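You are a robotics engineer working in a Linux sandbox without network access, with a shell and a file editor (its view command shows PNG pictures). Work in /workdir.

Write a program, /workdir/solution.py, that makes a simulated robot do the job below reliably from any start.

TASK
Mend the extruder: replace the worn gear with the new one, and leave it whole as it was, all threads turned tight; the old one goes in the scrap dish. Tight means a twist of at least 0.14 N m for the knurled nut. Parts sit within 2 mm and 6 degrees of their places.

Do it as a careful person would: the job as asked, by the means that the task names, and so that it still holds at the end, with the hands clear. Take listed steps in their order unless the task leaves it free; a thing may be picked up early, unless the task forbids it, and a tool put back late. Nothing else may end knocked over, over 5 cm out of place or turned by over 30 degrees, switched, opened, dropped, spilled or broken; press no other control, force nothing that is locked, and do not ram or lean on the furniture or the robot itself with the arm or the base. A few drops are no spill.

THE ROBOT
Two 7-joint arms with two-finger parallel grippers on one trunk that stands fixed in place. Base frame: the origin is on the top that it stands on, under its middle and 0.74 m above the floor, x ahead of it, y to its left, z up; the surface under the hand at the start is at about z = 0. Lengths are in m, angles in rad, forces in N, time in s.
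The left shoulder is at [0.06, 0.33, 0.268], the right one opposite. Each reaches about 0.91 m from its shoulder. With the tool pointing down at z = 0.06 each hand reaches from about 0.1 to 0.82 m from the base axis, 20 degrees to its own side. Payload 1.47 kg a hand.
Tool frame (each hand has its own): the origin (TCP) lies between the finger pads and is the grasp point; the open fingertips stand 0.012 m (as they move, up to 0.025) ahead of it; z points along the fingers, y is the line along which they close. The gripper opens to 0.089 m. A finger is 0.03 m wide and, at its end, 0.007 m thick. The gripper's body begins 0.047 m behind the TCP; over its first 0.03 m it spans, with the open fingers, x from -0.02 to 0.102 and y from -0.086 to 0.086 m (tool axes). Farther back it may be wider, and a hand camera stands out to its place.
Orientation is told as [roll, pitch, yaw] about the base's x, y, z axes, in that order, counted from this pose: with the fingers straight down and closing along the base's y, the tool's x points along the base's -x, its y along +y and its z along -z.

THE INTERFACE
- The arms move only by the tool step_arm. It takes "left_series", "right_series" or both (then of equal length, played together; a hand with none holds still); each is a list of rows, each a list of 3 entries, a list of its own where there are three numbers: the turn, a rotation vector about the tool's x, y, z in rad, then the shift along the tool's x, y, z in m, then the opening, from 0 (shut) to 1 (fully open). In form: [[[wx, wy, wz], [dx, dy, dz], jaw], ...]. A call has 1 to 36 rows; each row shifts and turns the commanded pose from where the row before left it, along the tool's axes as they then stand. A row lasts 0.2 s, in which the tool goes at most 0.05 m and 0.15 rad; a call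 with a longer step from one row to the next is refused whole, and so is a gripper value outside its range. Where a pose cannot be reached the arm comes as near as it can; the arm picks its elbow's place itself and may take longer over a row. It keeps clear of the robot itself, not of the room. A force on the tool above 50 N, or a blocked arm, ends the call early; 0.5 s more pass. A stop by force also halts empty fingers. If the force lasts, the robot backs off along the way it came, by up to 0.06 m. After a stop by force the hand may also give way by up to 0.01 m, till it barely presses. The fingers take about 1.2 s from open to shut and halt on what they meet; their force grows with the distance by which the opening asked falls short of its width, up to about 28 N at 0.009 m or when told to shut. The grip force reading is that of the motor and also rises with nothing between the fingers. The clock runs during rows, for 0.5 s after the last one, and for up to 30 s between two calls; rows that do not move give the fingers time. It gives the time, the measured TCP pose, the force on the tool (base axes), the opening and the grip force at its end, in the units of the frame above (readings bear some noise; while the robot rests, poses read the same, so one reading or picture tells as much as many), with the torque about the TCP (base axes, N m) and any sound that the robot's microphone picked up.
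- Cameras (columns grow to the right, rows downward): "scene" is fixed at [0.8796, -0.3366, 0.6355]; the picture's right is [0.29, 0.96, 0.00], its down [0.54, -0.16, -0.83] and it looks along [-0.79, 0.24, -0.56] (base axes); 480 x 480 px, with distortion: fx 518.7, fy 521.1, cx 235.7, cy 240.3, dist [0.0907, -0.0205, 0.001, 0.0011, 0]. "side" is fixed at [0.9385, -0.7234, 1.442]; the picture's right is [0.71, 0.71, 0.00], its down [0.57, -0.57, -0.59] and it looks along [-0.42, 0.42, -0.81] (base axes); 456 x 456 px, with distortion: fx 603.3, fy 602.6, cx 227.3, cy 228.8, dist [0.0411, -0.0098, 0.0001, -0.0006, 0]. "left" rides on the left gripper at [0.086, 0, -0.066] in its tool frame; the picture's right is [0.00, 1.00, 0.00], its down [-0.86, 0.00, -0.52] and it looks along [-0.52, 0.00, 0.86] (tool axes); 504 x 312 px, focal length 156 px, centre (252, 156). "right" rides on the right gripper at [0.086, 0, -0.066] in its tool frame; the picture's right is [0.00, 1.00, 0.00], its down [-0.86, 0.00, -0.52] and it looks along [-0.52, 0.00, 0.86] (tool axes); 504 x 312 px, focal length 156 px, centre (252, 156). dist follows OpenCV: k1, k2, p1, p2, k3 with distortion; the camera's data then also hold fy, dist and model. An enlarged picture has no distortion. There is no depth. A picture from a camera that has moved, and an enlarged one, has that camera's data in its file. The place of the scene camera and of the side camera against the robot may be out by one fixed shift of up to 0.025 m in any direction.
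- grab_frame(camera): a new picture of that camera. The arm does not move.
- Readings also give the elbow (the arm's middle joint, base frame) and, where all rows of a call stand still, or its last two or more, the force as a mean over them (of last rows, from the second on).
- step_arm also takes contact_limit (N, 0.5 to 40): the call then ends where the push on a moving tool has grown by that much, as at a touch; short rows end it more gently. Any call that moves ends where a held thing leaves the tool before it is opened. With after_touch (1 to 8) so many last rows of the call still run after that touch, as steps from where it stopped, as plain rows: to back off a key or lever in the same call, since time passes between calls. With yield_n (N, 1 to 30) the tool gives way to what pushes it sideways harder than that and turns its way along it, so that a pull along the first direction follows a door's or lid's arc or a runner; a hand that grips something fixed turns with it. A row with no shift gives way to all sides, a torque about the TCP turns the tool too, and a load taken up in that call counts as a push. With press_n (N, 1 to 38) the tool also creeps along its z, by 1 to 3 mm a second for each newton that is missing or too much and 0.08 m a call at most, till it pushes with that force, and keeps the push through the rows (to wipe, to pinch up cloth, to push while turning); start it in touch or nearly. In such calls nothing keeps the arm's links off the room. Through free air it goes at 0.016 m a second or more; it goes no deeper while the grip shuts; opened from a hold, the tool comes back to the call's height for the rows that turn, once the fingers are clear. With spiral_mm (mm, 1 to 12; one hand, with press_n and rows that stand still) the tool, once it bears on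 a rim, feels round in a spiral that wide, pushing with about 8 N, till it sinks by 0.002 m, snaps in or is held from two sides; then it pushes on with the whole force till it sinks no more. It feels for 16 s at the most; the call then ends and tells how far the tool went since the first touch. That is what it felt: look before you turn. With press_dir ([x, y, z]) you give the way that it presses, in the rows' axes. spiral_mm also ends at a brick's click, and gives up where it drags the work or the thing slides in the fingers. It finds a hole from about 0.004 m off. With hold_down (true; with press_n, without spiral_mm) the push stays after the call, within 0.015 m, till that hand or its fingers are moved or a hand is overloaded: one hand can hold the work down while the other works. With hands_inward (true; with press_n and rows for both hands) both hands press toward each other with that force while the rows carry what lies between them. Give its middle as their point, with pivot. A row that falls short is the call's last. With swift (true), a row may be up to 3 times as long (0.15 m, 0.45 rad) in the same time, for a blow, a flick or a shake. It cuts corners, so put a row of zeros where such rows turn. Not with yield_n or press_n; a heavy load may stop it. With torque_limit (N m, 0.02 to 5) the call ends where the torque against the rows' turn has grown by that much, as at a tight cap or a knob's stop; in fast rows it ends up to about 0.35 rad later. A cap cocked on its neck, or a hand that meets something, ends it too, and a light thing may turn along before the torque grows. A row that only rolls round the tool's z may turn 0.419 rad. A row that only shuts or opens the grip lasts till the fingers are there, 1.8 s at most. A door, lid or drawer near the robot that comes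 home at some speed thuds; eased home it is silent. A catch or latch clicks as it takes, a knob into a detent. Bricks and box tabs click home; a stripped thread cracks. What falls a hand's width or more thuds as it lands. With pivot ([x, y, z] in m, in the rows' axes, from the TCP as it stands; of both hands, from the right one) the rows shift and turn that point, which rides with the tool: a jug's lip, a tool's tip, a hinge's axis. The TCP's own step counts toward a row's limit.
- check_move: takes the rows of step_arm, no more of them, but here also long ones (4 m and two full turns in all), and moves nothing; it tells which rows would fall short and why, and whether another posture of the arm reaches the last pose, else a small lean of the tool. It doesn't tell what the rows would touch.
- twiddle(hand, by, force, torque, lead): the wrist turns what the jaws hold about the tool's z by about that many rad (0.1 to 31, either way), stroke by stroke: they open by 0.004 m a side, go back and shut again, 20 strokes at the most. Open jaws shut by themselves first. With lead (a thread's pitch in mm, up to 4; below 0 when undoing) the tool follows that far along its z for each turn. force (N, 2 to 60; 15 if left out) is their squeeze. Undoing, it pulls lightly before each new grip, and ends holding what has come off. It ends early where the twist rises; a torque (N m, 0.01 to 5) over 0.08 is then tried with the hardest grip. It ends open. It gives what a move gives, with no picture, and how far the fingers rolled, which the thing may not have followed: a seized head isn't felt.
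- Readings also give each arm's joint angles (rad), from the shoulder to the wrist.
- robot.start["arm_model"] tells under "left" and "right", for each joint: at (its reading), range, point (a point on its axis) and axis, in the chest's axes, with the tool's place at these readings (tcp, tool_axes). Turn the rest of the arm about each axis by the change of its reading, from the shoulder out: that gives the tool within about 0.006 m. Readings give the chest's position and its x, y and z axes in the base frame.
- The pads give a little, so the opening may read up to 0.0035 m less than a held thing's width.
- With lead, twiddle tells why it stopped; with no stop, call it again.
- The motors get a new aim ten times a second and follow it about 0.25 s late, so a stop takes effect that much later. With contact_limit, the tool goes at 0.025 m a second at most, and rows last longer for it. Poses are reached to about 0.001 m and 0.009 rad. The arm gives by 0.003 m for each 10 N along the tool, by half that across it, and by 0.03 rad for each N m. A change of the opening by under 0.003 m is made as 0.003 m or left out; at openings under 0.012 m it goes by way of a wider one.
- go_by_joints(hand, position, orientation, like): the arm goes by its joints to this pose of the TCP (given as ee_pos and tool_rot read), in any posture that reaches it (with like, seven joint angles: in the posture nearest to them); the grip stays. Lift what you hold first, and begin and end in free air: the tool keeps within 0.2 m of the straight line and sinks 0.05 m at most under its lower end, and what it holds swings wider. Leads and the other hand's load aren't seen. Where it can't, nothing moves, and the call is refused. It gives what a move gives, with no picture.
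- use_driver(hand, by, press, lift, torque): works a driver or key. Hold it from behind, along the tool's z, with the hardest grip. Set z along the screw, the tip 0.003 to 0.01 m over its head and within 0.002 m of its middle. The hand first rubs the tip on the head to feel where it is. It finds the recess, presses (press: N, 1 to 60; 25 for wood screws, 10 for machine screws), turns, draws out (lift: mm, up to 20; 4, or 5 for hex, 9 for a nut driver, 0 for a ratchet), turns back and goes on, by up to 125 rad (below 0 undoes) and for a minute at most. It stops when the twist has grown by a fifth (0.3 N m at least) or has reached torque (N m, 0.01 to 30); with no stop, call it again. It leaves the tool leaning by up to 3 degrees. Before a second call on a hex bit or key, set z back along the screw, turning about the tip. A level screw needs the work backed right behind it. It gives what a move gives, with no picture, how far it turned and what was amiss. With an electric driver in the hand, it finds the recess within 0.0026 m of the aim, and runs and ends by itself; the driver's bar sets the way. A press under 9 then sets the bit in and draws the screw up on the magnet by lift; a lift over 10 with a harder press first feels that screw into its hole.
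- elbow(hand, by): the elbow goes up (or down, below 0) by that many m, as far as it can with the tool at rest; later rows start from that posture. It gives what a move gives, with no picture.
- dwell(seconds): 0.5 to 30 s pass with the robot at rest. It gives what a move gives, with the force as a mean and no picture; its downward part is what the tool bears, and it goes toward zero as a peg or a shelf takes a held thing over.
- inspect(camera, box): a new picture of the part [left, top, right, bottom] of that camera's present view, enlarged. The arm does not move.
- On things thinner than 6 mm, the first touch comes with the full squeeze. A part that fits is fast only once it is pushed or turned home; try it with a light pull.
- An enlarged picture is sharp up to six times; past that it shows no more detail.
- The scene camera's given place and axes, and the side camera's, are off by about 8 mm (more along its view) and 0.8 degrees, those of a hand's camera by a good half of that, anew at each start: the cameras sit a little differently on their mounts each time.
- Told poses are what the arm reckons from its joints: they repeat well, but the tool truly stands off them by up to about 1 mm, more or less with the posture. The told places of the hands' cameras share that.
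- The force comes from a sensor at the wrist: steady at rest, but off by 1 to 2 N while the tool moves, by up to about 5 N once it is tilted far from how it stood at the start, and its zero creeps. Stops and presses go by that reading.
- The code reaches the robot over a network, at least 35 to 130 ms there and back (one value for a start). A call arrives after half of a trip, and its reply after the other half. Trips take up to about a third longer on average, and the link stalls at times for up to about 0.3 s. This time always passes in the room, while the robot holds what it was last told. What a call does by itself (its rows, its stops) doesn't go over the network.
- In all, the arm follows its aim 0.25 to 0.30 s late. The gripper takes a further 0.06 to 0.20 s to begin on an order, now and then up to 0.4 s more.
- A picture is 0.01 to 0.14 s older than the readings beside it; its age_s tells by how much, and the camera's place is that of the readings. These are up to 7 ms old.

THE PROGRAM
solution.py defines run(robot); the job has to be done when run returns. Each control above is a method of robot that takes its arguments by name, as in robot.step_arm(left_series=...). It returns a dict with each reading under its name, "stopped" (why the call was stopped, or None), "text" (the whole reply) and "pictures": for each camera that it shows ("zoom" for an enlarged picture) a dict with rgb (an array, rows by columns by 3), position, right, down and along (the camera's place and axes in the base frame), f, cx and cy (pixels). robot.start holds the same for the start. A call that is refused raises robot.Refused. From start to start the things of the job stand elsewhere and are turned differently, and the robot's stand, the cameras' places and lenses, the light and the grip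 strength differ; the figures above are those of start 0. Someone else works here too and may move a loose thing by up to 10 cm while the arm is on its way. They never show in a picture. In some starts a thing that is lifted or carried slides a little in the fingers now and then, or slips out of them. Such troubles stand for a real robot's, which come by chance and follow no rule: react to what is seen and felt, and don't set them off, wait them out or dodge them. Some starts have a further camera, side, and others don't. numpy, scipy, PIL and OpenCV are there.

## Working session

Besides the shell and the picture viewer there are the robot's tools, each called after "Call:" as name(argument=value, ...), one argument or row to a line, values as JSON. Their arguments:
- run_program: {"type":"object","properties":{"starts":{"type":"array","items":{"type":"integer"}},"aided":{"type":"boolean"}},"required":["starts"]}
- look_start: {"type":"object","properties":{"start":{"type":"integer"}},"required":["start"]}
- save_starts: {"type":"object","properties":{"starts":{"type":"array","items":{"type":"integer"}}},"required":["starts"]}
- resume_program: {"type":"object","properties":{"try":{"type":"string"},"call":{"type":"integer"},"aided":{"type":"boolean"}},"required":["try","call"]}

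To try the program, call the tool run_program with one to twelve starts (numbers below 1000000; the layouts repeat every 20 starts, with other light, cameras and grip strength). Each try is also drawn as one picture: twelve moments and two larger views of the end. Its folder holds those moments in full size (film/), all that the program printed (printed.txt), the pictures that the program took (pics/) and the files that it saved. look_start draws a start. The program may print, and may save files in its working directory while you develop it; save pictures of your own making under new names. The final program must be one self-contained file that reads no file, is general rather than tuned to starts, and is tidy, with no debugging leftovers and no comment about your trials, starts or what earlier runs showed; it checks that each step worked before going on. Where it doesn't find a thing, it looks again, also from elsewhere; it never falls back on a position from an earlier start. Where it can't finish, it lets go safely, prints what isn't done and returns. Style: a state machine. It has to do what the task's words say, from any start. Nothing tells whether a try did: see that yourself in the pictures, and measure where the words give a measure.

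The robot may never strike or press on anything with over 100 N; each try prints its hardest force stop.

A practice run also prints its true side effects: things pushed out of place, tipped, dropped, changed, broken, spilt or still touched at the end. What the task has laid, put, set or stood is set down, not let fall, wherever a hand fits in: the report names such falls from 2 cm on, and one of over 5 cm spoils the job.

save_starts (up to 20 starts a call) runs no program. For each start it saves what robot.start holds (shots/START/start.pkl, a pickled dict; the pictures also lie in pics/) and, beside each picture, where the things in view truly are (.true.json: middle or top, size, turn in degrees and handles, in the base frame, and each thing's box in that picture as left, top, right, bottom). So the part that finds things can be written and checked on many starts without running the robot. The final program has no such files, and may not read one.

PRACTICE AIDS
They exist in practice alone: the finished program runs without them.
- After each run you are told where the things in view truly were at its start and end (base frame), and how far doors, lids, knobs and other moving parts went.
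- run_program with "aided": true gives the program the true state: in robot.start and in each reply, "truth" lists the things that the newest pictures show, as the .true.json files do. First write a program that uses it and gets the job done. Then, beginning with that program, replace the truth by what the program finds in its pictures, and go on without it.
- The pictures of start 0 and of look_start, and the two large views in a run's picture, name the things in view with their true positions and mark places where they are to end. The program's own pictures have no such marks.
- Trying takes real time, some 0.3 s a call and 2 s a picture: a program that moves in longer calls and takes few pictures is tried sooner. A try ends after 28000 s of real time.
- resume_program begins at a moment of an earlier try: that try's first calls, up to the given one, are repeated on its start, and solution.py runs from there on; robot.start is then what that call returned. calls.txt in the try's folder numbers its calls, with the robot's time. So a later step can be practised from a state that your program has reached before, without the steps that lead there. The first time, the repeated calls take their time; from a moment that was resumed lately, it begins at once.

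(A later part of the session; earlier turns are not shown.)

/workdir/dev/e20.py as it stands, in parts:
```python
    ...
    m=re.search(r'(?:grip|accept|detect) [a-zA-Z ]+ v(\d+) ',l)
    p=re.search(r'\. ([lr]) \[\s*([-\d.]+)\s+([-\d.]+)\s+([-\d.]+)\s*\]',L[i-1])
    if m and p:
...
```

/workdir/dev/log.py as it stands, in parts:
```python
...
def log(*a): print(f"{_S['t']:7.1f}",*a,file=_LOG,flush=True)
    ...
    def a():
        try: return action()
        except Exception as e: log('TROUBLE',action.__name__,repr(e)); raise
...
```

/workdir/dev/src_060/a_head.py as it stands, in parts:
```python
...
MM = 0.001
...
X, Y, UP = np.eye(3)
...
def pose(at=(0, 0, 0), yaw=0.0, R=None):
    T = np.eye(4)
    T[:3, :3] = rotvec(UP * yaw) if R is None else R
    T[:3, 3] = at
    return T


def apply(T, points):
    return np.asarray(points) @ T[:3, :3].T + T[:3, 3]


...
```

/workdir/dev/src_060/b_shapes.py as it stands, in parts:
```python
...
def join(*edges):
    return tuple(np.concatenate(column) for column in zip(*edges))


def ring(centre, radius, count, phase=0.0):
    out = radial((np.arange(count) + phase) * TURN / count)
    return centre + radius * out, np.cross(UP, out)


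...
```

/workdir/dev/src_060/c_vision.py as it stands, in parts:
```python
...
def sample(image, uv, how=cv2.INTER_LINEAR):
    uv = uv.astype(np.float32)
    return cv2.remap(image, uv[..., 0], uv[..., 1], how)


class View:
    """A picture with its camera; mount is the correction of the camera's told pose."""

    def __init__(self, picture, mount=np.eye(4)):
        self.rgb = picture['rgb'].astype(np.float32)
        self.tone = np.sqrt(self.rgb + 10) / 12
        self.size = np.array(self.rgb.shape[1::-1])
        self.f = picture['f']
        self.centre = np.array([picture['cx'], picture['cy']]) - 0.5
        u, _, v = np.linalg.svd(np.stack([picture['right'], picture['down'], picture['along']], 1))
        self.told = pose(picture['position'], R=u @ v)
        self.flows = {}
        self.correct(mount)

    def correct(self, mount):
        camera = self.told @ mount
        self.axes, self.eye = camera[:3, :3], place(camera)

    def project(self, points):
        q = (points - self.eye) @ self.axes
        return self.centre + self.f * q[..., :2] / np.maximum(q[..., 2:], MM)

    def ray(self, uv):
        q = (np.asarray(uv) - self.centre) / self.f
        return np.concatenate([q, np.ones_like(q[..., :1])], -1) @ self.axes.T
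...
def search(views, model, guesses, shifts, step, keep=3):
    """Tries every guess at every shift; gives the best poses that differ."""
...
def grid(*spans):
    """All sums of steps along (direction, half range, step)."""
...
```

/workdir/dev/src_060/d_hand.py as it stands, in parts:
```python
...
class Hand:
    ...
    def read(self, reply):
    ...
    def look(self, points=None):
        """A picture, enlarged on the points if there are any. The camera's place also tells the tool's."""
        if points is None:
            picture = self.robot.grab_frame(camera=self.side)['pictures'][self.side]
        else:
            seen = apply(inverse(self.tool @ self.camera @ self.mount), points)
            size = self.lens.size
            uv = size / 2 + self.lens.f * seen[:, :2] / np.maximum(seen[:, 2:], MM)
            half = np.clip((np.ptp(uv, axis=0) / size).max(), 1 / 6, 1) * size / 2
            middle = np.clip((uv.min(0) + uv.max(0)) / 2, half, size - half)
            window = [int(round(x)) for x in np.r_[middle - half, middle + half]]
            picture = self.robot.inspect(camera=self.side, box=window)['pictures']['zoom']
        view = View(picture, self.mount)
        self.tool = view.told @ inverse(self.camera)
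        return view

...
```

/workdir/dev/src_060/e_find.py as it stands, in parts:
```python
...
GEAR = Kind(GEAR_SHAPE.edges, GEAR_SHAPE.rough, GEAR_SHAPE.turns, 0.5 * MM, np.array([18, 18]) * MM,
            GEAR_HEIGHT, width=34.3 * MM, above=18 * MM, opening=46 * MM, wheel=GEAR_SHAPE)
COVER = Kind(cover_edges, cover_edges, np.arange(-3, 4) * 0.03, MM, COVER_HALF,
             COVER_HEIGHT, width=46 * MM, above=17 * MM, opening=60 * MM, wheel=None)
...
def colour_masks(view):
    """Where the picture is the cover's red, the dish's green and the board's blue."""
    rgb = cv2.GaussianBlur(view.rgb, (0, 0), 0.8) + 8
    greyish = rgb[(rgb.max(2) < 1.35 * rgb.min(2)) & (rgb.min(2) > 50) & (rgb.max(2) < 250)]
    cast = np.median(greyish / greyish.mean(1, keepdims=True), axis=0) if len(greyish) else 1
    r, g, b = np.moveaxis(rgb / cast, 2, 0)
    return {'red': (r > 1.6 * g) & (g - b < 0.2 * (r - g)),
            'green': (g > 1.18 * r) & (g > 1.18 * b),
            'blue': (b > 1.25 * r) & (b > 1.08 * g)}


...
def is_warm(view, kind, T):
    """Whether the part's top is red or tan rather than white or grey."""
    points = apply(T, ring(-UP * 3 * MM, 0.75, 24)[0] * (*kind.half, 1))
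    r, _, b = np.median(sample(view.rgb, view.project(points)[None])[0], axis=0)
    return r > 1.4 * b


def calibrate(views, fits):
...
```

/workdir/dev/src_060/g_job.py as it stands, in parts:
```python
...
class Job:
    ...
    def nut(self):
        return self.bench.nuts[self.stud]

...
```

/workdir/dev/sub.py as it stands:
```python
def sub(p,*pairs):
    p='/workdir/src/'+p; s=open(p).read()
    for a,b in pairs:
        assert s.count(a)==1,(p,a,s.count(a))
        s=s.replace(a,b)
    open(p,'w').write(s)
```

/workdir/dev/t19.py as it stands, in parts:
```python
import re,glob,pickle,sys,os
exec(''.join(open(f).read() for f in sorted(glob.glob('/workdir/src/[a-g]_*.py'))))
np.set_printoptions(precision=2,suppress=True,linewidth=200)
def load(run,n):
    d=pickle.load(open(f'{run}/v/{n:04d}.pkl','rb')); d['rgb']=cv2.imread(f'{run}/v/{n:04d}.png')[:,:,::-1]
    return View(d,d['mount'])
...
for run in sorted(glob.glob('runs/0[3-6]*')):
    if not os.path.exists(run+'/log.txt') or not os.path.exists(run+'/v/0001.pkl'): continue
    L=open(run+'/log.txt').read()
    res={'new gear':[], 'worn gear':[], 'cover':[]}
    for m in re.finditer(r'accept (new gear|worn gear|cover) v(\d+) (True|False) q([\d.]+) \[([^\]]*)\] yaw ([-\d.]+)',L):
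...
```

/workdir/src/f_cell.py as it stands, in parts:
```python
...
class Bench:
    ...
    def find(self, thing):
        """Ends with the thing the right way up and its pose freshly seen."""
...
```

```bash
cd /workdir && python3 - <<'E'
import sys; sys.path.insert(0,'dev')
from sub import sub
sub('c_vision.py',('''    """A picture with its camera; mount is the correction of the camera's told pose."""

    def __init__(self, picture, mount=np.eye(4)):
        self.rgb = picture['rgb'].astype(np.float32)
        self.tone = np.sqrt(self.rgb + 10) / 12
        self.size''','''    """A picture with its camera; mount corrects the camera's told pose, and cast its colours."""

    def __init__(self, picture, mount=np.eye(4), cast=None):
        self.rgb = picture['rgb'].astype(np.float32)
        self.size'''),
('''        self.flows = {}
        self.correct(mount)
''','''        self.correct(mount)
        self.cast = self.table_hue() if cast is None else cast
        self.rgb /= self.cast
        self.tone = np.sqrt(self.rgb + 10) / 12
        self.flows = {}

    def table_hue(self):
        """The table is grey, so its hue in the picture is the colour cast."""
        rgb = sample(self.rgb, self.project(X * 0.3 + grid((X, 0.15, 5 * MM), (Y, 0.5, 5 * MM)))[None])[0]
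        rgb = rgb[(rgb.min(1) > 30) & (rgb.max(1) < 250) & (rgb.max(1) < 1.7 * rgb.min(1))]
        return np.median(rgb / rgb.mean(1, keepdims=True), axis=0) if len(rgb) else np.ones(3)
'''))
sub('e_find.py',('''    rgb = cv2.GaussianBlur(view.rgb, (0, 0), 0.8) + 8
    greyish = rgb[(rgb.max(2) < 1.35 * rgb.min(2)) & (rgb.min(2) > 50) & (rgb.max(2) < 250)]
    cast = np.median(greyish / greyish.mean(1, keepdims=True), axis=0) if len(greyish) else 1
    r, g, b = np.moveaxis(rgb / cast, 2, 0)
''','''    r, g, b = np.moveaxis(cv2.GaussianBlur(view.rgb, (0, 0), 0.8) + 8, 2, 0)
'''),('''    return r > 1.4 * b

''','''    return r > 1.5 * b

'''))
sub('d_hand.py',('View(picture, self.mount)','View(picture, self.mount, self.lens.cast)'))
E
cat > dev/t20.py <<'E'
import re,glob,pickle,sys,os,json
def mod(d):
    g={}; exec(''.join(open(f).read() for f in sorted(glob.glob(f'/workdir/{d}/[a-g]_*.py'))),g); return g
N=mod('src'); O=mod('dev/src_060')
import numpy as np,cv2
np.set_printoptions(precision=2,suppress=True,linewidth=200)
def pic(f):
    d=json.load(open(f[:-4]+'.json')); d['rgb']=cv2.imread(f)[:,:,::-1]; return d
def load(run,n):
    d=pickle.load(open(f'{run}/v/{n:04d}.pkl','rb')); d['rgb']=cv2.imread(f'{run}/v/{n:04d}.png')[:,:,::-1]; return d
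for run in sorted(glob.glob('runs/0[4-6]*')):
    if not os.path.exists(run+'/log.txt') or not os.path.exists(run+'/v/0001.pkl') or not os.path.exists(run+'/pics/000_left.png'): continue
    L=open(run+'/log.txt').read()
    if 'STATE survey' not in L or 'STATE fit_cover' not in L and '112' not in run: continue
    P={n:pic(f'{run}/pics/000_{n}.png') for n in ('left','right','scene','side') if os.path.exists(f'{run}/pics/000_{n}.png')}
    side={'l':'left','r':'right'}[re.search(r'\. ([lr]) \[',L[L.find('STATE undo_nut'):]).group(1)]
    out=[]
    for M in (O,N):
        V=[M['View'](p) for p in P.values()]
        out.append([M['best'](M['patch'](v,c,z,s) for v in V) for c,z,s in (('red',0.0837,2*M['COVER_HALF']),('green',0.025,(0.075,0.075)),('blue',0.006,(0.19,0.11)))])
    cast=N['View'](P[side]).cast
    res={'new gear':[], 'worn gear':[]}
    for m in re.finditer(r'accept (new gear|worn gear) v(\d+) (True|False) q([\d.]+) \[([^\]]*)\] yaw ([-\d.]+)',L):
        name,n,ok,q,p,yaw=m.groups()
        if float(q)<0.7: continue
        d=load(run,int(n)); v=N['View'](d,d['mount'],cast); T=N['pose'](np.array(p.split(),float)/1000)
        pts=N['apply'](T,N['ring'](-N['UP']*.003,0.75,24)[0]*(.018,.018,1)); c=np.median(N['sample'](v.rgb,v.project(pts)[None])[0],0); res[name].append(c[0]/c[2])
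    g=np.array(res['new gear']); g=g[g<1.7]
    # dish and cover patches in the hand's views
    qs=[]
    for m in re.finditer(r'patch (red|green) v([1-9]\d*) q([\d.]+) \[([^\]]*)\]',L):
        c,n,q,p=m.groups(); p=np.array(p.split(),float)/1000; d=load(run,int(n)); v=N['View'](d,d['mount'],cast)
        f=N['patch'](v,c,p[2],2*N['COVER_HALF'] if c=='red' else (0.075,0.075)); qs.append((f.quality-float(q), 99 if f.pose is None else np.linalg.norm(f.pose[:3,3]-p)*1000))
    qs=np.array(qs)
    print(run[5:],'cast',round(float(cast[0]/cast[2]),2),'old',np.array([f.quality for f in out[0]]),'new',np.array([f.quality for f in out[1]]),'gear',np.array([g.min(),g.max(),min(res['worn gear'])]),'dq',np.array([qs[:,0].min(),qs[:,1].max()]))
E
python3 dev/t20.py 2>&1 | sort -k3 -n | cut -c1-150
```

```text
043_start36 cast 0.87 old [0.76 0.76 0.97] new [0.76 0.76 0.97] gear [1.03 1.08 2.28] dq [-0.    0.02]
048_start72 cast 0.87 old [0.88 0.96 0.98] new [0.88 0.95 0.97] gear [1.07 1.12 2.17] dq [-0.    0.02]
048_start62 cast 0.9 old [0.83 0.84 0.99] new [0.83 0.84 1.  ] gear [1.06 1.07 2.3 ] dq [-0.    0.12]
053_start84 cast 0.93 old [0.86 0.83 0.99] new [0.86 0.83 0.99] gear [1.06 1.08 2.24] dq [-0.    0.05]
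043_start25 cast 0.94 old [0.8  0.83 0.97] new [0.79 0.83 0.98] gear [1.07 1.1  2.29] dq [-0.    0.04]
047_start46 cast 0.94 old [0.85 0.77 0.98] new [0.85 0.77 0.98] gear [1.05 1.12 2.44] dq [-0.    0.21]
053_start85 cast 0.95 old [0.79 0.81 0.97] new [0.79 0.81 0.97] gear [1.06 1.12 2.29] dq [-0.    0.03]
047_start42 cast 0.96 old [0.81 0.72 0.92] new [0.81 0.72 0.92] gear [1.02 1.07 2.24] dq [-0.01  0.12]
047_start51 cast 0.96 old [0.87 0.79 0.97] new [0.87 0.79 0.97] gear [1.06 1.07 2.39] dq [-0.01  0.06]
043_start21 cast 0.97 old [0.75 0.79 0.98] new [0.75 0.78 1.  ] gear [1.07 1.08 2.28] dq [-0.    0.06]
048_start71 cast 0.97 old [0.81 0.79 0.98] new [0.81 0.79 0.98] gear [1.   1.07 2.21] dq [-0.    0.16]
058_start92 cast 0.97 old [0.92 0.95 0.98] new [0.92 0.95 0.98] gear [1.05 1.07 2.28] dq [-0.    0.06]
058_start95 cast 0.97 old [0.84 0.96 0.99] new [0.84 0.96 0.99] gear [1.06 1.07 2.29] dq [-0.    0.05]
060_start111 cast 0.97 old [0.79 0.83 0.97] new [0.8  0.83 0.97] gear [1.02 1.06 2.34] dq [-0.01  0.04]
043_start35 cast 0.98 old [0.82 0.93 0.99] new [0.82 0.93 0.98] gear [1.06 1.15 2.33] dq [-0.    0.04]
047_start50 cast 0.98 old [0.86 0.81 0.99] new [0.86 0.81 0.98] gear [1.05 1.08 2.46] dq [-0.    0.08]
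058_start98 cast 0.98 old [0.83 0.85 0.99] new [0.83 0.85 0.99] gear [1.05 1.07 2.39] dq [-0.01  0.12]
048_start56 cast 0.99 old [0.87 0.82 0.99] new [0.87 0.82 0.99] gear [1.06 1.08 2.29] dq [-0.    0.06]
048_start63 cast 0.99 old [0.89 0.96 0.99] new [0.88 0.96 0.99] gear [1.07 1.1  2.26] dq [-0.    0.06]
048_start66 cast 0.99 old [0.78 0.72 0.96] new [0.78 0.72 0.97] gear [1.05 1.1  2.55] dq [-0.    0.08]
053_start80 cast 0.99 old [0.88 0.98 0.95] new [0.88 0.98 0.96] gear [1.06 1.07 2.33] dq [-0.    0.14]
053_start83 cast 0.99 old [0.92 0.77 0.99] new [0.92 0.78 0.98] gear [1.05 1.06 2.27] dq [-0.    0.09]
053_start90 cast 0.99 old [0.82 0.78 0.98] new [0.82 0.78 0.99] gear [1.05 1.07 2.38] dq [-0.01  0.09]
053_start88 cast 1.0 old [0.82 0.9  0.99] new [0.82 0.89 0.99] gear [1.06 1.08 2.42] dq [-0.01  0.21]
060_start113 cast 1.0 old [0.92 0.96 0.98] new [0.92 0.96 0.98] gear [1.05 1.07 2.36] dq [-0.    0.06]
053_start81 cast 1.01 old [0.9  0.94 0.99] new [0.9  0.94 0.99] gear [1.06 1.08 2.46] dq [-0.    0.49]
058_start96 cast 1.01 old [0.81 0.77 0.96] new [0.81 0.77 0.96] gear [1.05 1.07 2.34] dq [-0.01  0.06]
060_start102 cast 1.01 old [0.77 0.79 0.97] new [0.77 0.79 0.97] gear [1.06 1.09 2.55] dq [-0.    0.12]
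047_start52 cast 1.02 old [0.87 0.96 0.99] new [0.87 0.96 0.99] gear [1.06 1.07 2.31] dq [-0.01  0.1 ]
058_start91 cast 1.02 old [0.83 0.93 0.99] new [0.83 0.93 0.98] gear [1.01 1.05 2.31] dq [-0.    0.14]
043_start38 cast 1.03 old [0.95 0.82 0.99] new [0.95 0.82 0.99] gear [1.03 1.07 2.22] dq [-0.01  0.34]
044_start38 cast 1.03 old [0.95 0.82 0.99] new [0.95 0.82 0.99] gear [0.99 1.07 2.35] dq [-0.01  0.1 ]
047_start41 cast 1.03 old [0.82 0.94 0.94] new [0.82 0.94 0.95] gear [1.06 1.09 2.55] dq [-0.    0.08]
047_start45 cast 1.03 old [0.8  0.81 0.97] new [0.8  0.81 0.98] gear [1.05 1.07 2.43] dq [-0.01  0.16]
047_start48 cast 1.03 old [0.85 0.94 0.98] new [0.86 0.94 0.98] gear [1.03 1.06 2.37] dq [-0.    0.13]
048_start57 cast 1.03 old [0.82 0.79 0.99] new [0.81 0.79 0.99] gear [1.04 1.08 2.61] dq [-0.01  0.19]
053_start78 cast 1.03 old [0.87 0.78 0.97] new [0.86 0.78 0.97] gear [1.06 1.07 2.31] dq [-0.    0.06]
058_start89 cast 1.03 old [0.88 0.94 0.97] new [0.88 0.94 0.97] gear [1.05 1.07 2.24] dq [-0.    0.14]
043_start33 cast 1.04 old [0.87 0.93 0.97] new [0.87 0.93 0.97] gear [1.04 1.06 2.39] dq [-0.01  0.14]
048_start54 cast 1.04 old [0.9  0.98 0.97] new [0.91 0.98 0.97] gear [1.06 1.07 2.44] dq [-0.    0.01]
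048_start59 cast 1.04 old [0.84 0.93 0.98] new [0.84 0.93 0.98] gear [1.05 1.06 2.39] dq [-0.    0.12]
060_start110 cast 1.04 old [0.86 0.92 0.99] new [0.86 0.92 0.98] gear [1.04 1.06 2.52] dq [-0.    0.17]
058_start97 cast 1.05 old [0.75 0.94 0.98] new [0.75 0.94 0.99] gear [1.05 1.08 2.35] dq [-0.    0.05]
060_start105 cast 1.05 old [0.8  0.81 0.99] new [0.8  0.81 0.99] gear [1.06 1.07 2.54] dq [-0.01  0.05]
043_start32 cast 1.06 old [0.92 0.96 0.98] new [0.92 0.96 0.98] gear [1.05 1.09 2.37] dq [-0.    0.09]
048_start65 cast 1.06 old [0.76 0.8  0.95] new [0.76 0.8  0.96] gear [1.05 1.09 2.5 ] dq [-0.    0.05]
049_start65 cast 1.06 old [0.76 0.8  0.95] new [0.76 0.8  0.96] gear [1.05 1.08 2.46] dq [-0.01  0.1 ]
053_start79 cast 1.06 old [0.8  0.81 0.98] new [0.79 0.8  0.98] gear [1.04 1.1  2.43] dq [-0.01  0.1 ]
053_start87 cast 1.06 old [0.86 0.9  0.99] new [0.86 0.9  0.99] gear [1.05 1.08 2.23] dq [-0.    0.03]
043_start49 cast 1.07 old [0.88 0.96 0.98] new [0.88 0.96 0.99] gear [1.05 1.08 2.33] dq [-0.   0.1]
048_start58 cast 1.07 old [0.85 0.79 0.98] new [0.84 0.79 0.98] gear [1.04 1.07 2.34] dq [-0.    0.11]
058_start99 cast 1.07 old [0.84 0.84 0.98] new [0.83 0.84 0.98] gear [0.96 1.08 2.38] dq [-0.01  0.11]
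060_start101 cast 1.07 old [0.85 0.95 0.99] new [0.85 0.96 0.99] gear [1.05 1.07 2.19] dq [-0.   0.1]
060_start103 cast 1.07 old [0.87 0.78 0.98] new [0.87 0.78 0.99] gear [1.01 1.12 2.22] dq [-0.01  0.07]
060_start109 cast 1.07 old [0.89 0.97 0.99] new [0.89 0.97 0.99] gear [1.01 1.06 2.18] dq [-0.    0.11]
047_start47 cast 1.08 old [0.94 0.79 0.97] new [0.94 0.8  0.97] gear [1.02 1.05 2.16] dq [-0.    0.15]
043_start44 cast 1.09 old [0.84 0.74 0.94] new [0.84 0.74 0.94] gear [1.   1.05 2.28] dq [-0.01  0.12]
058_start93 cast 1.09 old [0.86 0.96 0.97] new [0.86 0.96 0.97] gear [1.04 1.06 2.42] dq [-0.01  0.18]
043_start34 cast 1.1 old [0.84 0.93 0.99] new [0.84 0.93 0.99] gear [0.99 1.05 2.28] dq [-0.01  0.08]
043_start39 cast 1.12 old [0.86 0.86 0.99] new [0.86 0.86 1.  ] gear [1.04 1.1  2.64] dq [-0.01  0.16]
060_start107 cast 1.12 old [0.87 0.85 0.95] new [0.87 0.85 0.95] gear [1.05 1.07 2.29] dq [-0.    0.18]
047_start53 cast 1.13 old [0.87 0.89 0.99] new [0.87 0.89 0.99] gear [1.04 1.08 2.38] dq [-0.01  0.09]
053_start82 cast 1.13 old [0.88 0.95 0.98] new [0.88 0.95 0.99] gear [1.   1.05 2.4 ] dq [-0.    0.03]
048_start55 cast 1.14 old [0.84 0.96 0.97] new [0.84 0.96 0.97] gear [1.   1.05 2.18] dq [-0.    0.12]
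060_start108 cast 1.14 old [0.83 0.98 0.99] new [0.84 0.98 0.99] gear [1.04 1.06 2.42] dq [-0.01  0.21]
060_start104 cast 1.15 old [0.83 0.81 0.98] new [0.83 0.81 0.98] gear [1.05 1.07 2.31] dq [-0.    0.08]
043_start31 cast 1.16 old [0.81 0.82 0.99] new [0.81 0.82 0.98] gear [1.03 1.06 2.41] dq [-0.01  0.18]
047_start40 cast 1.17 old [0.84 0.93 0.97] new [0.85 0.93 0.97] gear [1.   1.04 2.37] dq [-0.01  0.04]
058_start100 cast 1.21 old [0.83 0.97 0.97] new [0.83 0.98 0.97] gear [1.   1.05 2.47] dq [-0.01  0.05]
047_start43 cast 1.22 old [0.89 0.94 0.98] new [0.89 0.94 0.97] gear [1.02 1.08 2.29] dq [-0.    0.08]
058_start94 cast 1.24 old [0.83 0.91 0.97] new [0.83 0.9  0.97] gear [0.99 1.06 2.48] dq [-0.01  0.16]
060_start112 cast 1.37 old [0.87 0.94 0.99] new [0.86 0.94 0.99] gear [1.02 1.07 2.28] dq [-0.01  0.24]
```

```bash
cd /workdir && dev/tr 060_start109 9; echo; dev/tr 060_start113 9; echo; grep -n "TROUBLE" runs/060_start108/log.txt | cut -c1-100; t=$(grep -m1 TROUBLE runs/060_start108/log.txt | awk '{print int($1)}'); dev/sh 060_start108 $((t-25)) $((t+190)) 150 | grep -v "^ *[0-9.]* z \[14[3-6], 14[3-6]"
```

```text
 407.2 . r [ 431.7 -289.4 25.2] y-3.11 wr-0.09 ex0.15 F [-0.3 0.7 -0.4] w 0.0599 
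 407.2 accept cover v74 True q0.84 [ 431.23 -289.53 9.11] yaw 1.7 tilt [-0. -0.4]
 408.1 . r [ 431.7 -289.2 26.1] y-3.11 wr-0.09 ex0.14 F [-0.4 0.6 -0.5] w 0.0599 
 409.9 . r [ 431.6 -289.2 26.1] y-3.11 wr-0.10 ex0.14 F [ 0. 0.7 -0.3] w 0.0459 
 411.9 . r [ 431.1 -288.5 46.6] y-3.11 wr-0.09 ex0.13 F [-0.4 0.6 -0.6] w 0.0459 
 411.9 grip cover v75 False q0.40 [ 0.41 0.35 -16.99] yaw -180.0 tilt [-0.1 0.3] | at [ 430.88 -289.35 30.09]
 411.9 CARRY cover [ 431. -289. 47.] -> [ 360. -183. 145.]
 411.9 z [47, 62, 62, 62, 62, 62, 72, 102, 102, 132, 132, 132, 132, 132, 145]
 413.8 . r [ 431.8 -288.7 50.4] y-3.11 wr-0.08 ex0.12 F [ 0. 0.5 -0.5] w 0.0 r 1  the held thing left the tool 
 413.8 TROUBLE fit_cover Trouble the held thing left the tool; the commanded pose is now the measured one')

 416.0 . l [470. -94.3 24.4] y2.26 wr0.12 ex0.25 F [-0.1 0.1 -0.3] w 0.0601 
 416.0 accept cover v71 True q0.99 [470.21 -94.94 6.83] yaw 129.2 tilt [ 0. -0.1]
 416.9 . l [470.7 -95.2 24. ] y2.25 wr0.12 ex0.25 F [-0.2 0.4 -0.4] w 0.0601 
 418.6 . l [470.6 -95.4 24.1] y2.25 wr0.11 ex0.25 F [ 0. 0.1 -0.3] w 0.046 
 420.6 . l [470.7 -95.7 44.1] y2.25 wr0.10 ex0.24 F [-0.2 0.2 -1.2] w 0.046 
 420.6 grip cover v72 True q0.96 [ 0.28 -0.06 -17.39] yaw -0.2 tilt [ 0.2 -0.3] | at [470.88 -94.89 26.67]
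 420.6 CARRY cover [471. -95. 44.] -> [203. -80. 145.]
 420.6 z [44, 59, 59, 59, 59, 59, 59, 59, 59, 59, 69, 99, 114, 114, 129, 129, 129, 129, 129, 129, 129, 129, 129, 145]
 422.1 . l [ 437.9 -102. 59.7] y2.25 wr0.15 ex0.23 F [ 0. 0.4 -0.1] w 0.0165 r 4  the held thing left the tool 
 422.1 TROUBLE fit_cover Trouble the held thing left the tool; the commanded pose is now the measured one')

357:  429.2 TROUBLE fit_cover Trouble('stopped in row 15 (left hand): the held thing left the tool; 
466:  558.5 TROUBLE fit_cover Trouble('the cover does not stand between the fingers')
480:  569.6 TROUBLE fit_cover Trouble('the cover does not stand between the fingers')
516:  621.8 TROUBLE fit_cover Trouble('the cover lay hemmed in')
 404.0 . l [ 356.7 -168.1 92.9] y1.08 wr-1.08 F [-1.2 2.8 0.1] w 0.0341 r 3  it sank and bears again, or is held from two sides ['the left tool went s
 404.0 caught at 0.7
 405.2 . l [ 356.9 -168.3 92.7] y1.08 wr-1.08 F [-0.6 2.3 0.9] w 0.0341 r 2  FORCE 
 405.2 grip new gear v81 True q0.81 [ -0.27 0. -17.54] yaw -141.9 tilt [-0.6 0.1] | at [ 357.74 -168.76 74.94]
 405.2 home at 0.47
 406.4 . l [ 356.4 -170.3 92.5] y1.08 wr-1.08 F [-0.5 -0.1 -0.1] w 0.0459 
 406.4 z [92, 100, 108, 116, 124, 132]
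 408.0 . l [ 356.5 -170.2 132.8] y1.08 wr-1.07 F [-0.3 0. -0.5] w 0.0459 
 408.8 . l [ 356.4 -169.8 145. ] y1.08 wr-1.07 F [-0.3 -0.2 0. ] w 0.0459 
 409.8 . l [ 385.5 -126. 145.4] y1.07 wr-1.17 F [-0.3 -0.3 0. ] w 0.0459 
 409.8 accept extruder v82 True q0.72 [ 355.63 -173.29 83.48] yaw 64.6 tilt [0. 0.]
 409.8 accept new gear v83 True q0.97 [ 358.18 -168.46 75.45] yaw -75.5 tilt [-0.1 -0.5]
 409.8 STATE fit_cover 0
 412.8 . l [ 229.3 -145.2 144.9] y-0.23 wr-2.11 F [-0.3 -0.1 -0.3] w 0.0459 
 412.8 accept cover v84 True q0.99 [ 229.99 -144.76 6.8 ] yaw -13.2 tilt [0. 0.]
 414.1 . l [ 229.6 -145.2 145.1] y-0.23 wr-2.11 F [-0.3 -0.4 -0.4] w 0.0601 
 414.8 . l [ 229.6 -145.2 145.1] y-0.23 wr-2.11 F [-0.2 -0.3 -0.3] w 0.0601 
 419.2 . l [ 229.8 -145.2 48.6] y-0.24 wr-2.12 F [-0.5 -0.2 -0.1] w 0.0601 
 420.8 . l [ 230.3 -145. 24. ] y-0.23 wr-2.09 F [-0.4 -0.1 -0.3] w 0.0601 
 420.8 accept cover v85 True q0.95 [ 230.32 -145.11 7.27] yaw -13.3 tilt [ 0.1 -0.2]
 421.7 . l [ 229.2 -144.8 23.8] y-0.23 wr-2.10 F [-0.4 -0.2 -0.2] w 0.0601 
 423.6 . l [ 229.4 -144.7 23.9] y-0.23 wr-2.10 F [-0.5 0.3 0.5] w 0.0459 
 425.6 . l [ 229.5 -144.9 44.7] y-0.23 wr-2.11 F [-0.4 -0.2 -0.9] w 0.0459 
 425.6 grip cover v86 True q0.98 [ 0.34 -0.04 -16.68] yaw 0.0 tilt [-0.3 -0.2] | at [ 230.52 -145.13 27.9 ]
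 425.6 CARRY cover [ 230. -145. 45.] -> [ 381. -119. 145.]
 425.6 z [44, 69, 94, 119, 145, 145, 145, 145, 145, 114, 129, 129, 129, 129, 129, 129, 129, 145]
 429.2 . l [ 354.3 -126.8 129.1] y0.89 wr-1.29 F [-0.4 -0.3 0. ] w 0.0319 r 15  the held thing left the tool 
 429.2 TROUBLE fit_cover Trouble the held thing left the tool; the commanded pose is now the measured one')
 429.2 STATE recover 0
 430.8 . l [ 353.9 -127. 129.2] y0.89 wr-1.29 F [-0.6 -0.2 0.1] w 0.0595 
 431.7 . l [ 353.9 -127.1 129.2] y0.89 wr-1.29 F [-0.7 -0.3 0. ] w 0.0676 
 433.1 . l [ 354.8 -126.5 144.8] y0.89 wr-1.29 F [-0.3 0.2 -0.1] w 0.0676 
 433.1 STATE fit_cover 0
 433.9 . l [ 354.6 -126.5 144.5] y0.89 wr-1.29 F [-0.4 0. -0.2] w 0.0676 
 433.9 detect COVER v87 q0.20 [ 343.85 -113.59 107.01] yaw 54.3 tilt [13.2 6.6]
 433.9 accept cover v87 False q0.20 [ 343.85 -113.59 107.01] yaw 54.3 tilt [13.2 6.6]
 433.9 HUNT cover [ 0.3545 -0.1266 0.1124]
 433.9 z [144, 150, 156, 162, 168, 175, 181, 187, 193, 200]
 437.1 . l [ 353.5 -126.7 201.1] y2.15 wr-0.05 F [-0.1 -0.1 -0.2] w 0.0676 
 437.1 detect COVER v89 q0.70 [ 353.66 -173.28 53.76] yaw 63.7 tilt [-5.3 -2.1]
 437.1 accept cover v89 False q0.70 [ 353.66 -173.28 53.76] yaw 63.7 tilt [-5.3 -2.1]
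 437.1 detect COVER v90 q0.57 [ 342.35 -179.06 -10.09] yaw 64.3 tilt [-1.7 -1.7]
 437.1 accept cover v90 False q0.57 [ 342.35 -179.06 -10.09] yaw 64.3 tilt [-1.7 -1.7]
 437.1 detect COVER v91 q0.54 [ 352.33 -161.32 10.49] yaw 63.2 tilt [-7.6 -2.7]
 437.1 accept cover v91 False q0.54 [ 352.33 -161.32 10.49] yaw 63.2 tilt [-7.6 -2.7]
 437.1 detect COVER v92 q0.52 [ 357.45 -174.17 79.62] yaw 64.5 tilt [-1.8 -0.4]
 437.1 accept cover v92 False q0.52 [ 357.45 -174.17 79.62] yaw 64.5 tilt [-1.8 -0.4]
 437.1 detect COVER v93 q0.53 [ 375.43 -181.98 81.1 ] yaw 64.8 tilt [-2.6 2.6]
 437.1 accept cover v93 False q0.53 [ 375.43 -181.98 81.1 ] yaw 64.8 tilt [-2.6 2.6]
 437.1 z [200, 200, 200, 200, 200]
 449.0 . l [ 234.3 -126.7 199.7] y1.94 wr-0.00 F [-0.2 -0.1 -0.1] w 0.0676 
 449.0 z [199, 199, 199, 199, 199, 200]
 453.0 . l [ 353.9 -247.7 199.9] y2.04 wr-0.06 F [-0.1 0. -0.1] w 0.0676 
 453.0 detect COVER v96 q0.59 [ 370.32 -210.41 59.88] yaw 65.7 tilt [2.1 4.7]
 453.0 accept cover v96 True q0.59 [ 370.32 -210.41 59.88] yaw 65.7 tilt [2.1 4.7]
 453.0 z [199, 191, 183, 176, 168, 160, 152, 145]
 463.2 . l [ 369.7 -211.2 144.5] y1.14 wr-0.97 F [-0.8 -0.3 -0.4] w 0.0676 
 463.2 detect COVER v97 q0.57 [ 361.38 -200.67 41.74] yaw 64.6 tilt [0.3 0.4]
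 463.2 accept cover v97 False q0.57 [ 361.38 -200.67 41.74] yaw 64.6 tilt [0.3 0.4]
 463.2 HUNT cover [ 0.3703 -0.2104 0.0599]
 463.2 z [144, 152, 160, 168, 176, 184, 192, 200]
 466.2 . l [ 370.3 -210.1 200. ] y2.09 wr-0.07 F [-0.3 -0.5 -0.7] w 0.0676 
 466.2 detect COVER v99 q0.67 [ 353.32 -172.14 53.6 ] yaw 64.0 tilt [-3.4 0.2]
 466.2 accept cover v99 True q0.67 [ 353.32 -172.14 53.6 ] yaw 64.0 tilt [-3.4 0.2]
 466.2 z [200, 192, 184, 176, 168, 160, 152, 145]
 476.9 . l [ 352.1 -172.1 144.8] y1.12 wr-1.00 F [-0.5 0.3 -0.3] w 0.0676 
 476.9 detect COVER v100 q0.69 [ 355.8 -172.36 54.16] yaw 64.6 tilt [-0.2 -0.1]
 476.9 accept cover v100 False q0.69 [ 355.79 -172.37 54.15] yaw 64.6 tilt [-0.2 -0.1]
 476.9 HUNT cover [ 0.3533 -0.1721 0.0536]
 476.9 z [144, 151, 158, 165, 172, 179, 186, 193, 200]
 480.0 . l [ 353.2 -171.9 201. ] y2.10 wr-0.05 F [-0.2 0.1 -0.6] w 0.0676 
 480.0 detect COVER v102 q0.71 [ 353.76 -173.38 55.5 ] yaw 64.4 tilt [-5.5 2.2]
 480.0 accept cover v102 False q0.71 [ 353.76 -173.38 55.5 ] yaw 64.4 tilt [-5.5 2.2]
 480.0 detect COVER v103 q0.48 [ 335.45 -204.77 12.89] yaw 154.6 tilt [-3.5 3.5]
 480.0 accept cover v103 False q0.48 [ 335.45 -204.77 12.89] yaw 154.6 tilt [-3.5 3.5]
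 480.0 detect COVER v104 q0.58 [ 344.09 -166.81 2.33] yaw 64.3 tilt [-10.7 4.5]
 480.0 accept cover v104 False q0.58 [ 344.09 -166.81 2.33] yaw 64.3 tilt [-10.7 4.5]
 480.0 detect COVER v105 q0.56 [ 372.14 -178.96 7.41] yaw 63.1 tilt [-7.7 -3.8]
 480.0 accept cover v105 False q0.56 [ 372.14 -178.96 7.41] yaw 63.1 tilt [-7.7 -3.8]
 480.0 detect COVER v106 q0.53 [ 352.99 -144.08 -6.5 ] yaw 63.6 tilt [-1.1 -5.7]
 480.0 accept cover v106 False q0.53 [ 352.99 -144.08 -6.5 ] yaw 63.6 tilt [-1.1 -5.7]
 492.6 . l [ 251.7 -154.5 199.8] y1.95 wr-0.02 F [-0.2 -0.2 0. ] w 0.0676 
 492.6 z [199, 199, 199, 199, 200]
 496.5 . l [ 345.2 -276.3 200.7] y2.01 wr-0.05 F [-0.2 -0.7 0.5] w 0.0676 
 496.5 detect COVER v109 q0.48 [ 334.99 -204.33 9.19] yaw 154.3 tilt [-0.4 1.5]
 496.5 accept cover v109 False q0.48 [ 334.99 -204.33 9.19] yaw 154.3 tilt [-0.4 1.5]
 496.5 detect COVER v110 q0.61 [ 368.56 -214.65 59.12] yaw 64.5 tilt [ 0.3 -0.3]
 496.5 accept cover v110 True q0.61 [ 368.56 -214.65 59.12] yaw 64.5 tilt [ 0.3 -0.3]
 496.5 z [199, 192, 184, 176, 168, 160, 152, 145]
 508.0 . l [ 367.9 -214.9 145.3] y1.13 wr-0.95 F [-0.1 -0.3 -0.3] w 0.0676 
 508.0 detect COVER v111 q0.56 [ 355.29 -208.1 71.16] yaw 64.6 tilt [-0.2 -1.9]
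 508.0 accept cover v111 False q0.56 [ 355.29 -208.1 71.16] yaw 64.6 tilt [-0.2 -1.9]
 508.0 HUNT cover [ 0.3686 -0.2147 0.0591]
 508.0 z [145, 152, 160, 168, 176, 184, 192, 200]
 511.0 . l [ 367.6 -214.6 199.5] y2.08 wr-0.07 F [-0.2 0.1 -0.2] w 0.0676 
 511.0 detect COVER v113 q0.70 [ 353.17 -171.8 53.29] yaw 63.9 tilt [-3.4 0.1]
 511.0 accept cover v113 False q0.70 [ 353.17 -171.8 53.29] yaw 63.9 tilt [-3.4 0.1]
 511.0 detect COVER v114 q0.65 [ 372.72 -200.96 51.91] yaw 64.9 tilt [0.7 1.7]
 511.0 accept cover v114 True q0.65 [ 372.72 -200.96 51.91] yaw 64.9 tilt [0.7 1.7]
 511.0 z [199, 191, 184, 176, 168, 160, 152, 145]
 522.1 . l [ 372.7 -201.7 144.5] y1.14 wr-0.99 F [-0.4 -0.2 -0.4] w 0.0676 
 522.1 detect COVER v115 q0.56 [ 359. -202.23 57.94] yaw 64.6 tilt [-0.7 0.1]
 522.1 accept cover v115 False q0.56 [ 359. -202.23 57.94] yaw 64.6 tilt [-0.7 0.1]
 522.1 HUNT cover [ 0.3727 -0.201 0.0519]
 522.1 z [144, 152, 160, 168, 176, 184, 192, 200]
 525.0 . l [ 372. -200.3 200.1] y2.11 wr-0.06 F [-0.6 -0.3 -0.4] w 0.0676 
 525.0 detect COVER v117 q0.61 [ 372.77 -179.82 10.36] yaw 63.7 tilt [-4.4 -1.1]
 525.0 accept cover v117 False q0.61 [ 372.77 -179.82 10.36] yaw 63.7 tilt [-4.4 -1.1]
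 525.0 detect COVER v118 q0.60 [ 366. -194.49 11.31] yaw 64.4 tilt [-3.3 1.2]
 525.0 accept cover v118 False q0.60 [ 366. -194.49 11.31] yaw 64.4 tilt [-3.3 1.2]
 525.0 detect COVER v119 q0.64 [ 373.49 -199.26 51.93] yaw 64.5 tilt [-0.1 0.1]
 525.0 accept cover v119 False q0.64 [ 373.49 -199.26 51.93] yaw 64.5 tilt [-0.1 0.1]
 525.0 detect COVER v120 q0.52 [ 335.04 -205.18 8.8 ] yaw 154.5 tilt [-2.4 0.6]
 525.0 accept cover v120 False q0.52 [ 335.04 -205.18 8.8 ] yaw 154.5 tilt [-2.4 0.6]
 525.0 detect COVER v121 q0.63 [ 353.22 -172.05 52.84] yaw 63.6 tilt [-3.4 -0.6]
 525.0 accept cover v121 False q0.63 [ 353.22 -172.05 52.84] yaw 63.6 tilt [-3.4 -0.6]
 537.2 . l [ 349.4 -273.4 200.2] y2.02 wr-0.04 F [ 0. -0.5 -0.4] w 0.0676 
 540.6 . l [ 275.1 -185.6 200.5] y1.97 wr-0.03 F [-0.5 -0.2 0. ] w 0.0676 
 540.6 detect COVER v124 q0.64 [ 352.6 -178.9 53.56] yaw 64.6 tilt [0.7 1.3]
 540.6 accept cover v124 False q0.64 [ 352.6 -178.9 53.56] yaw 64.6 tilt [0.7 1.3]
 540.6 detect COVER v125 q0.55 [ 338.13 -203.24 -3.74] yaw 153.9 tilt [-0.2 5.3]
 540.6 accept cover v125 False q0.55 [ 338.13 -203.24 -3.74] yaw 153.9 tilt [-0.2 5.3]
 540.6 detect COVER v126 q0.40 [ 315.88 -137.33 4.7 ] yaw 64.8 tilt [-4.2 3.1]
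 540.6 accept cover v126 False q0.40 [ 315.88 -137.33 4.7 ] yaw 64.8 tilt [-4.2 3.1]
 540.6 detect COVER v127 q0.65 [ 347.1 -201.28 97.5 ] yaw 64.6 tilt [0.1 0.8]
 540.6 accept cover v127 True q0.65 [ 347.1 -201.28 97.5 ] yaw 64.6 tilt [0.1 0.8]
 540.6 z [199, 191, 184, 176, 168, 160, 152, 145]
 552.8 . l [ 346.7 -201.3 146.3] y1.13 wr-0.95 F [-0.2 -0.2 -0.3] w 0.0676 
 552.8 detect COVER v128 q0.63 [ 345.18 -206.47 84.8 ] yaw 64.6 tilt [-0.9 -1.7]
 552.8 accept cover v128 True q0.63 [ 345.18 -206.47 84.8 ] yaw 64.6 tilt [-0.9 -1.7]
 554.8 . l [ 346.7 -201.3 146.3] y1.12 wr-0.96 F [-0.5 -0.4 -0.2] w 0.0595 
 555.6 . l [ 345.7 -206.5 145.2] y1.13 wr-0.95 F [-0.4 0.1 -0.2] w 0.0595 
 556.9 . l [ 345. -207. 126.3] y1.13 wr-0.95 F [-0.5 -0.1 -0.3] w 0.0595 
 558.5 . l [ 344.5 -206.5 101.4] y1.13 wr-0.95 F [-0.5 -0.3 -0.3] w 0.0595 
 558.5 detect COVER v129 q0.57 [ 348.55 -197.35 73.23] yaw 64.6 tilt [-0.2 -0.2]
 558.5 accept cover v129 False q0.57 [ 348.55 -197.35 73.23] yaw 64.6 tilt [-0.2 -0.2]
 558.5 TROUBLE fit_cover Trouble('the cover does not stand between the fingers')
 558.5 STATE recover 0
 560.4 . l [ 344.6 -206.6 101.7] y1.13 wr-0.95 F [-0.4 -0.1 -0.4] w 0.0676 
 562.7 . l [ 345.2 -206. 145.4] y1.13 wr-0.95 F [-0.3 0. -0.4] w 0.0676 
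 562.7 STATE fit_cover 0
 563.5 . l [ 345. -206.3 143.9] y1.13 wr-0.94 F [-0.1 0.1 -0.2] w 0.0676 
 563.5 detect COVER v130 q0.60 [ 337.67 -203.39 80.29] yaw 64.4 tilt [-2.2 -1.4]
 563.5 accept cover v130 True q0.60 [ 337.67 -203.39 80.29] yaw 64.4 tilt [-2.2 -1.4]
 565.4 . l [ 345.1 -206.2 144. ] y1.13 wr-0.94 F [ 0. -0.1 -0.1] w 0.0595 
 566.3 . l [ 336.3 -205.1 145.8] y1.12 wr-0.90 F [-0.2 -0.1 -0.4] w 0.0595 
 567.8 . l [ 335.7 -204.1 122.4] y1.12 wr-0.91 F [-0.3 -0.4 -0.1] w 0.0595 
 569.6 . l [ 337.3 -203.8 96.6] y1.12 wr-0.91 F [-0.3 0. -0.5] w 0.0595 
 569.6 detect COVER v131 q0.53 [ 339.88 -195.52 72.24] yaw 64.8 tilt [-0.1 -1.3]
 569.6 accept cover v131 False q0.53 [ 339.88 -195.52 72.24] yaw 64.8 tilt [-0.1 -1.3]
 569.6 TROUBLE fit_cover Trouble('the cover does not stand between the fingers')
 569.6 STATE recover 0
 571.5 . l [ 337.5 -203.9 96.9] y1.12 wr-0.92 F [-0.3 -0.1 -0.3] w 0.0676 
 574.1 . l [ 337. -203.4 145.2] y1.12 wr-0.91 F [-0.1 0.1 -0.3] w 0.0676 
 574.1 STATE fit_cover 0
 574.9 . l [ 337.9 -204.2 145.4] y1.13 wr-0.93 F [-0.4 -0.3 -0.2] w 0.0676 
 574.9 detect COVER v132 q0.58 [ 342.88 -207.62 80.78] yaw 64.4 tilt [0.3 1.4]
 574.9 accept cover v132 False q0.58 [ 342.88 -207.62 80.78] yaw 64.4 tilt [0.3 1.4]
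 574.9 HUNT cover [ 0.3377 -0.2034 0.0803]
 574.9 z [145, 153, 160, 168, 176, 184, 192, 200]
 577.7 . l [ 336.6 -202.2 199.8] y2.04 wr-0.06 F [-0.3 0. -0.3] w 0.0676 
 577.7 detect COVER v134 q0.69 [ 355.21 -170.65 51.97] yaw 64.6 tilt [ 2.5 -1.2]
 577.7 accept cover v134 False q0.69 [ 355.21 -170.65 51.97] yaw 64.6 tilt [ 2.5 -1.2]
 577.7 detect COVER v135 q0.51 [ 373.68 -174.17 -2.91] yaw 63.2 tilt [-7.3 -4.1]
 577.7 accept cover v135 False q0.51 [ 373.68 -174.17 -2.91] yaw 63.2 tilt [-7.3 -4.1]
 577.7 detect COVER v136 q0.60 [ 348.8 -155.78 -9.16] yaw 64.3 tilt [ 0.2 -2.1]
 577.7 accept cover v136 False q0.60 [ 348.8 -155.78 -9.16] yaw 64.3 tilt [ 0.2 -2.1]
 577.7 detect COVER v137 q0.53 [ 335.42 -204.56 12.03] yaw 154.1 tilt [-1. 4.5]
 577.7 accept cover v137 False q0.53 [ 335.42 -204.56 12.03] yaw 154.1 tilt [-1. 4.5]
 577.7 detect COVER v138 q0.53 [ 346.96 -190.52 55.76] yaw 63.8 tilt [-2.1 -2.7]
 577.7 accept cover v138 False q0.53 [ 346.96 -190.52 55.76] yaw 63.8 tilt [-2.1 -2.7]
 590.3 . l [ 261.7 -167. 199.7] y1.96 wr-0.03 F [-0.2 -0.5 -0.3] w 0.0676 
 594.1 . l [337.4 -83.6 199.9] y2.16 wr-0.02 F [-0.4 -0.3 -0.3] w 0.0676 
 594.1 detect COVER v141 q1.00 [308.04 -26.26 6.9 ] yaw 176.9 tilt [-0. -0.5]
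 594.1 accept cover v141 True q1.00 [308.04 -26.26 6.9 ] yaw 176.9 tilt [-0. -0.5]
 594.1 z [199, 196, 192, 189, 186, 182, 179, 175, 172, 168, 165, 162, 158, 155, 151, 148, 145]
 605.2 . l [307.5 -26.5 145.7] y-0.05 wr-2.23 F [-0.4 -0.1 -0.8] w 0.0676 
 605.2 accept cover v142 True q0.98 [308.42 -26.69 7.41] yaw -3.0 tilt [ 0.3 -0.3]
 607.1 . l [307.8 -26.7 146.2] y-0.05 wr-2.23 F [-0.5 -0.3 -0.6] w 0.0 
 609.1 . l [301. -34. 144.2] y0.78 wr-1.37 F [-0.4 -0.3 -0.6] w 0.0 
 613.4 . l [300.9 -32.9 52. ] y0.78 wr-1.38 F [-0.5 -0.1 -0.6] w 0.0 
 616.5 . l [302. -33.9 31.9] y0.78 wr-1.39 F [-0.4 -0.2 -0.1] w 0.0 r 13  FORCE 
```

```bash
cd /workdir && cat > dev/t21.py <<'E'
import re,glob,pickle,sys,os,json
exec(''.join(open(f).read() for f in sorted(glob.glob('/workdir/src/[a-g]_*.py'))))
np.set_printoptions(precision=2,suppress=True,linewidth=200)
def pic(f):
    d=json.load(open(f[:-4]+'.json')); d['rgb']=cv2.imread(f)[:,:,::-1]; return d
def load(run,n):
    d=pickle.load(open(f'{run}/v/{n:04d}.pkl','rb')); d['rgb']=cv2.imread(f'{run}/v/{n:04d}.png')[:,:,::-1]; return d
res={'cover':[], 'worn gear':[], 'false':[]}
for run in sorted(glob.glob('runs/0[4-6]*')):
    if not os.path.exists(run+'/log.txt') or not os.path.exists(run+'/v/0001.pkl') or not os.path.exists(run+'/pics/000_left.png'): continue
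    L=open(run+'/log.txt').read()
    if 'STATE survey' not in L or 'STATE fit_cover' not in L: continue
    side={'l':'left','r':'right'}[re.search(r'\. ([lr]) \[',L[L.find('STATE undo_nut'):]).group(1)]
    cast=View(pic(f'{run}/pics/000_{side}.png')).cast
    for m in re.finditer(r'([\d.]+) +accept (cover|worn gear) v(\d+) (True|False) q([\d.]+) \[([^\]]*)\] yaw ([-\d.]+)',L):
        t,name,n,ok,q,p,yaw=m.groups()
        if ok=='False': continue
        d=load(run,int(n)); v=View(d,d['mount'],cast); T=pose(np.array(p.split(),float)/1000,np.radians(float(yaw))); kind=COVER if name=='cover' else GEAR
        pts=apply(T,ring(-UP*.003,0.75,24)[0]*(*kind.half,1)); c=np.median(sample(v.rgb,v.project(pts)[None])[0],0)
        if '108' in run and 430<float(t)<590: name='false'
        res[name].append((c[0]/c[1],c[0]/max(c[2],1),float(q),c[0],run,n))
for k,r in res.items():
    r.sort(); a=np.array([x[:4] for x in r]); print(k,len(r),'r/g',np.percentile(a[:,0],[0,1,50,99,100]),'r/b',np.percentile(a[:,1],[0,1,50,99,100]),'q',np.percentile(a[:,2],[0,1,5,50]),'r',np.percentile(a[:,3],[0,1,50]),r[0][4:],r[-1][4:])
E
python3 dev/t21.py; grep -h "TROUBLE" runs/0{47,48,53,58,60}*/log.txt | grep "left the tool" | awk '{print $3}' | sort | uniq -c; for b in 047 048 053 058 060; do echo $b $(ls -d runs/${b}_* | wc -l) $(grep -h "TROUBLE" runs/${b}*/log.txt | grep -c "cover.*left the tool") $(grep -h "TROUBLE" runs/${b}*/log.txt | grep -c "nut.*left the tool"); done
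```

```text
cover 822 r/g [ 1.01  3.85  7.   11.53 15.15] r/b [ 0.99  5.07 11.06 20.25 31.28] q [0.6  0.66 0.74 0.9 ] r [13.91 42.05 69.86] ('runs/053_start88', '56') ('runs/060_start108', '85')
worn gear 142 r/g [1.27 1.28 1.33 1.39 1.4 ] r/b [2.15 2.17 2.45 3.11 3.58] q [0.68 0.72 0.75 0.83] r [28.55 29.79 57.45] ('runs/058_start100', '49') ('runs/043_start35', '59')
false 7 r/g [1.05 1.05 1.15 1.19 1.19] r/b [1.16 1.16 1.39 2.46 2.48] q [0.59 0.59 0.59 0.63] r [16.04 16.8  32.66] ('runs/060_start108', '114') ('runs/060_start108', '128')
     10 fit_cover
      7 park_cover
      6 park_nut
      1 scrap_gear
      4 start_nut
047 12 4 2
048 12 3 1
053 12 3 2
058 12 4 5
060 12 3 0
```

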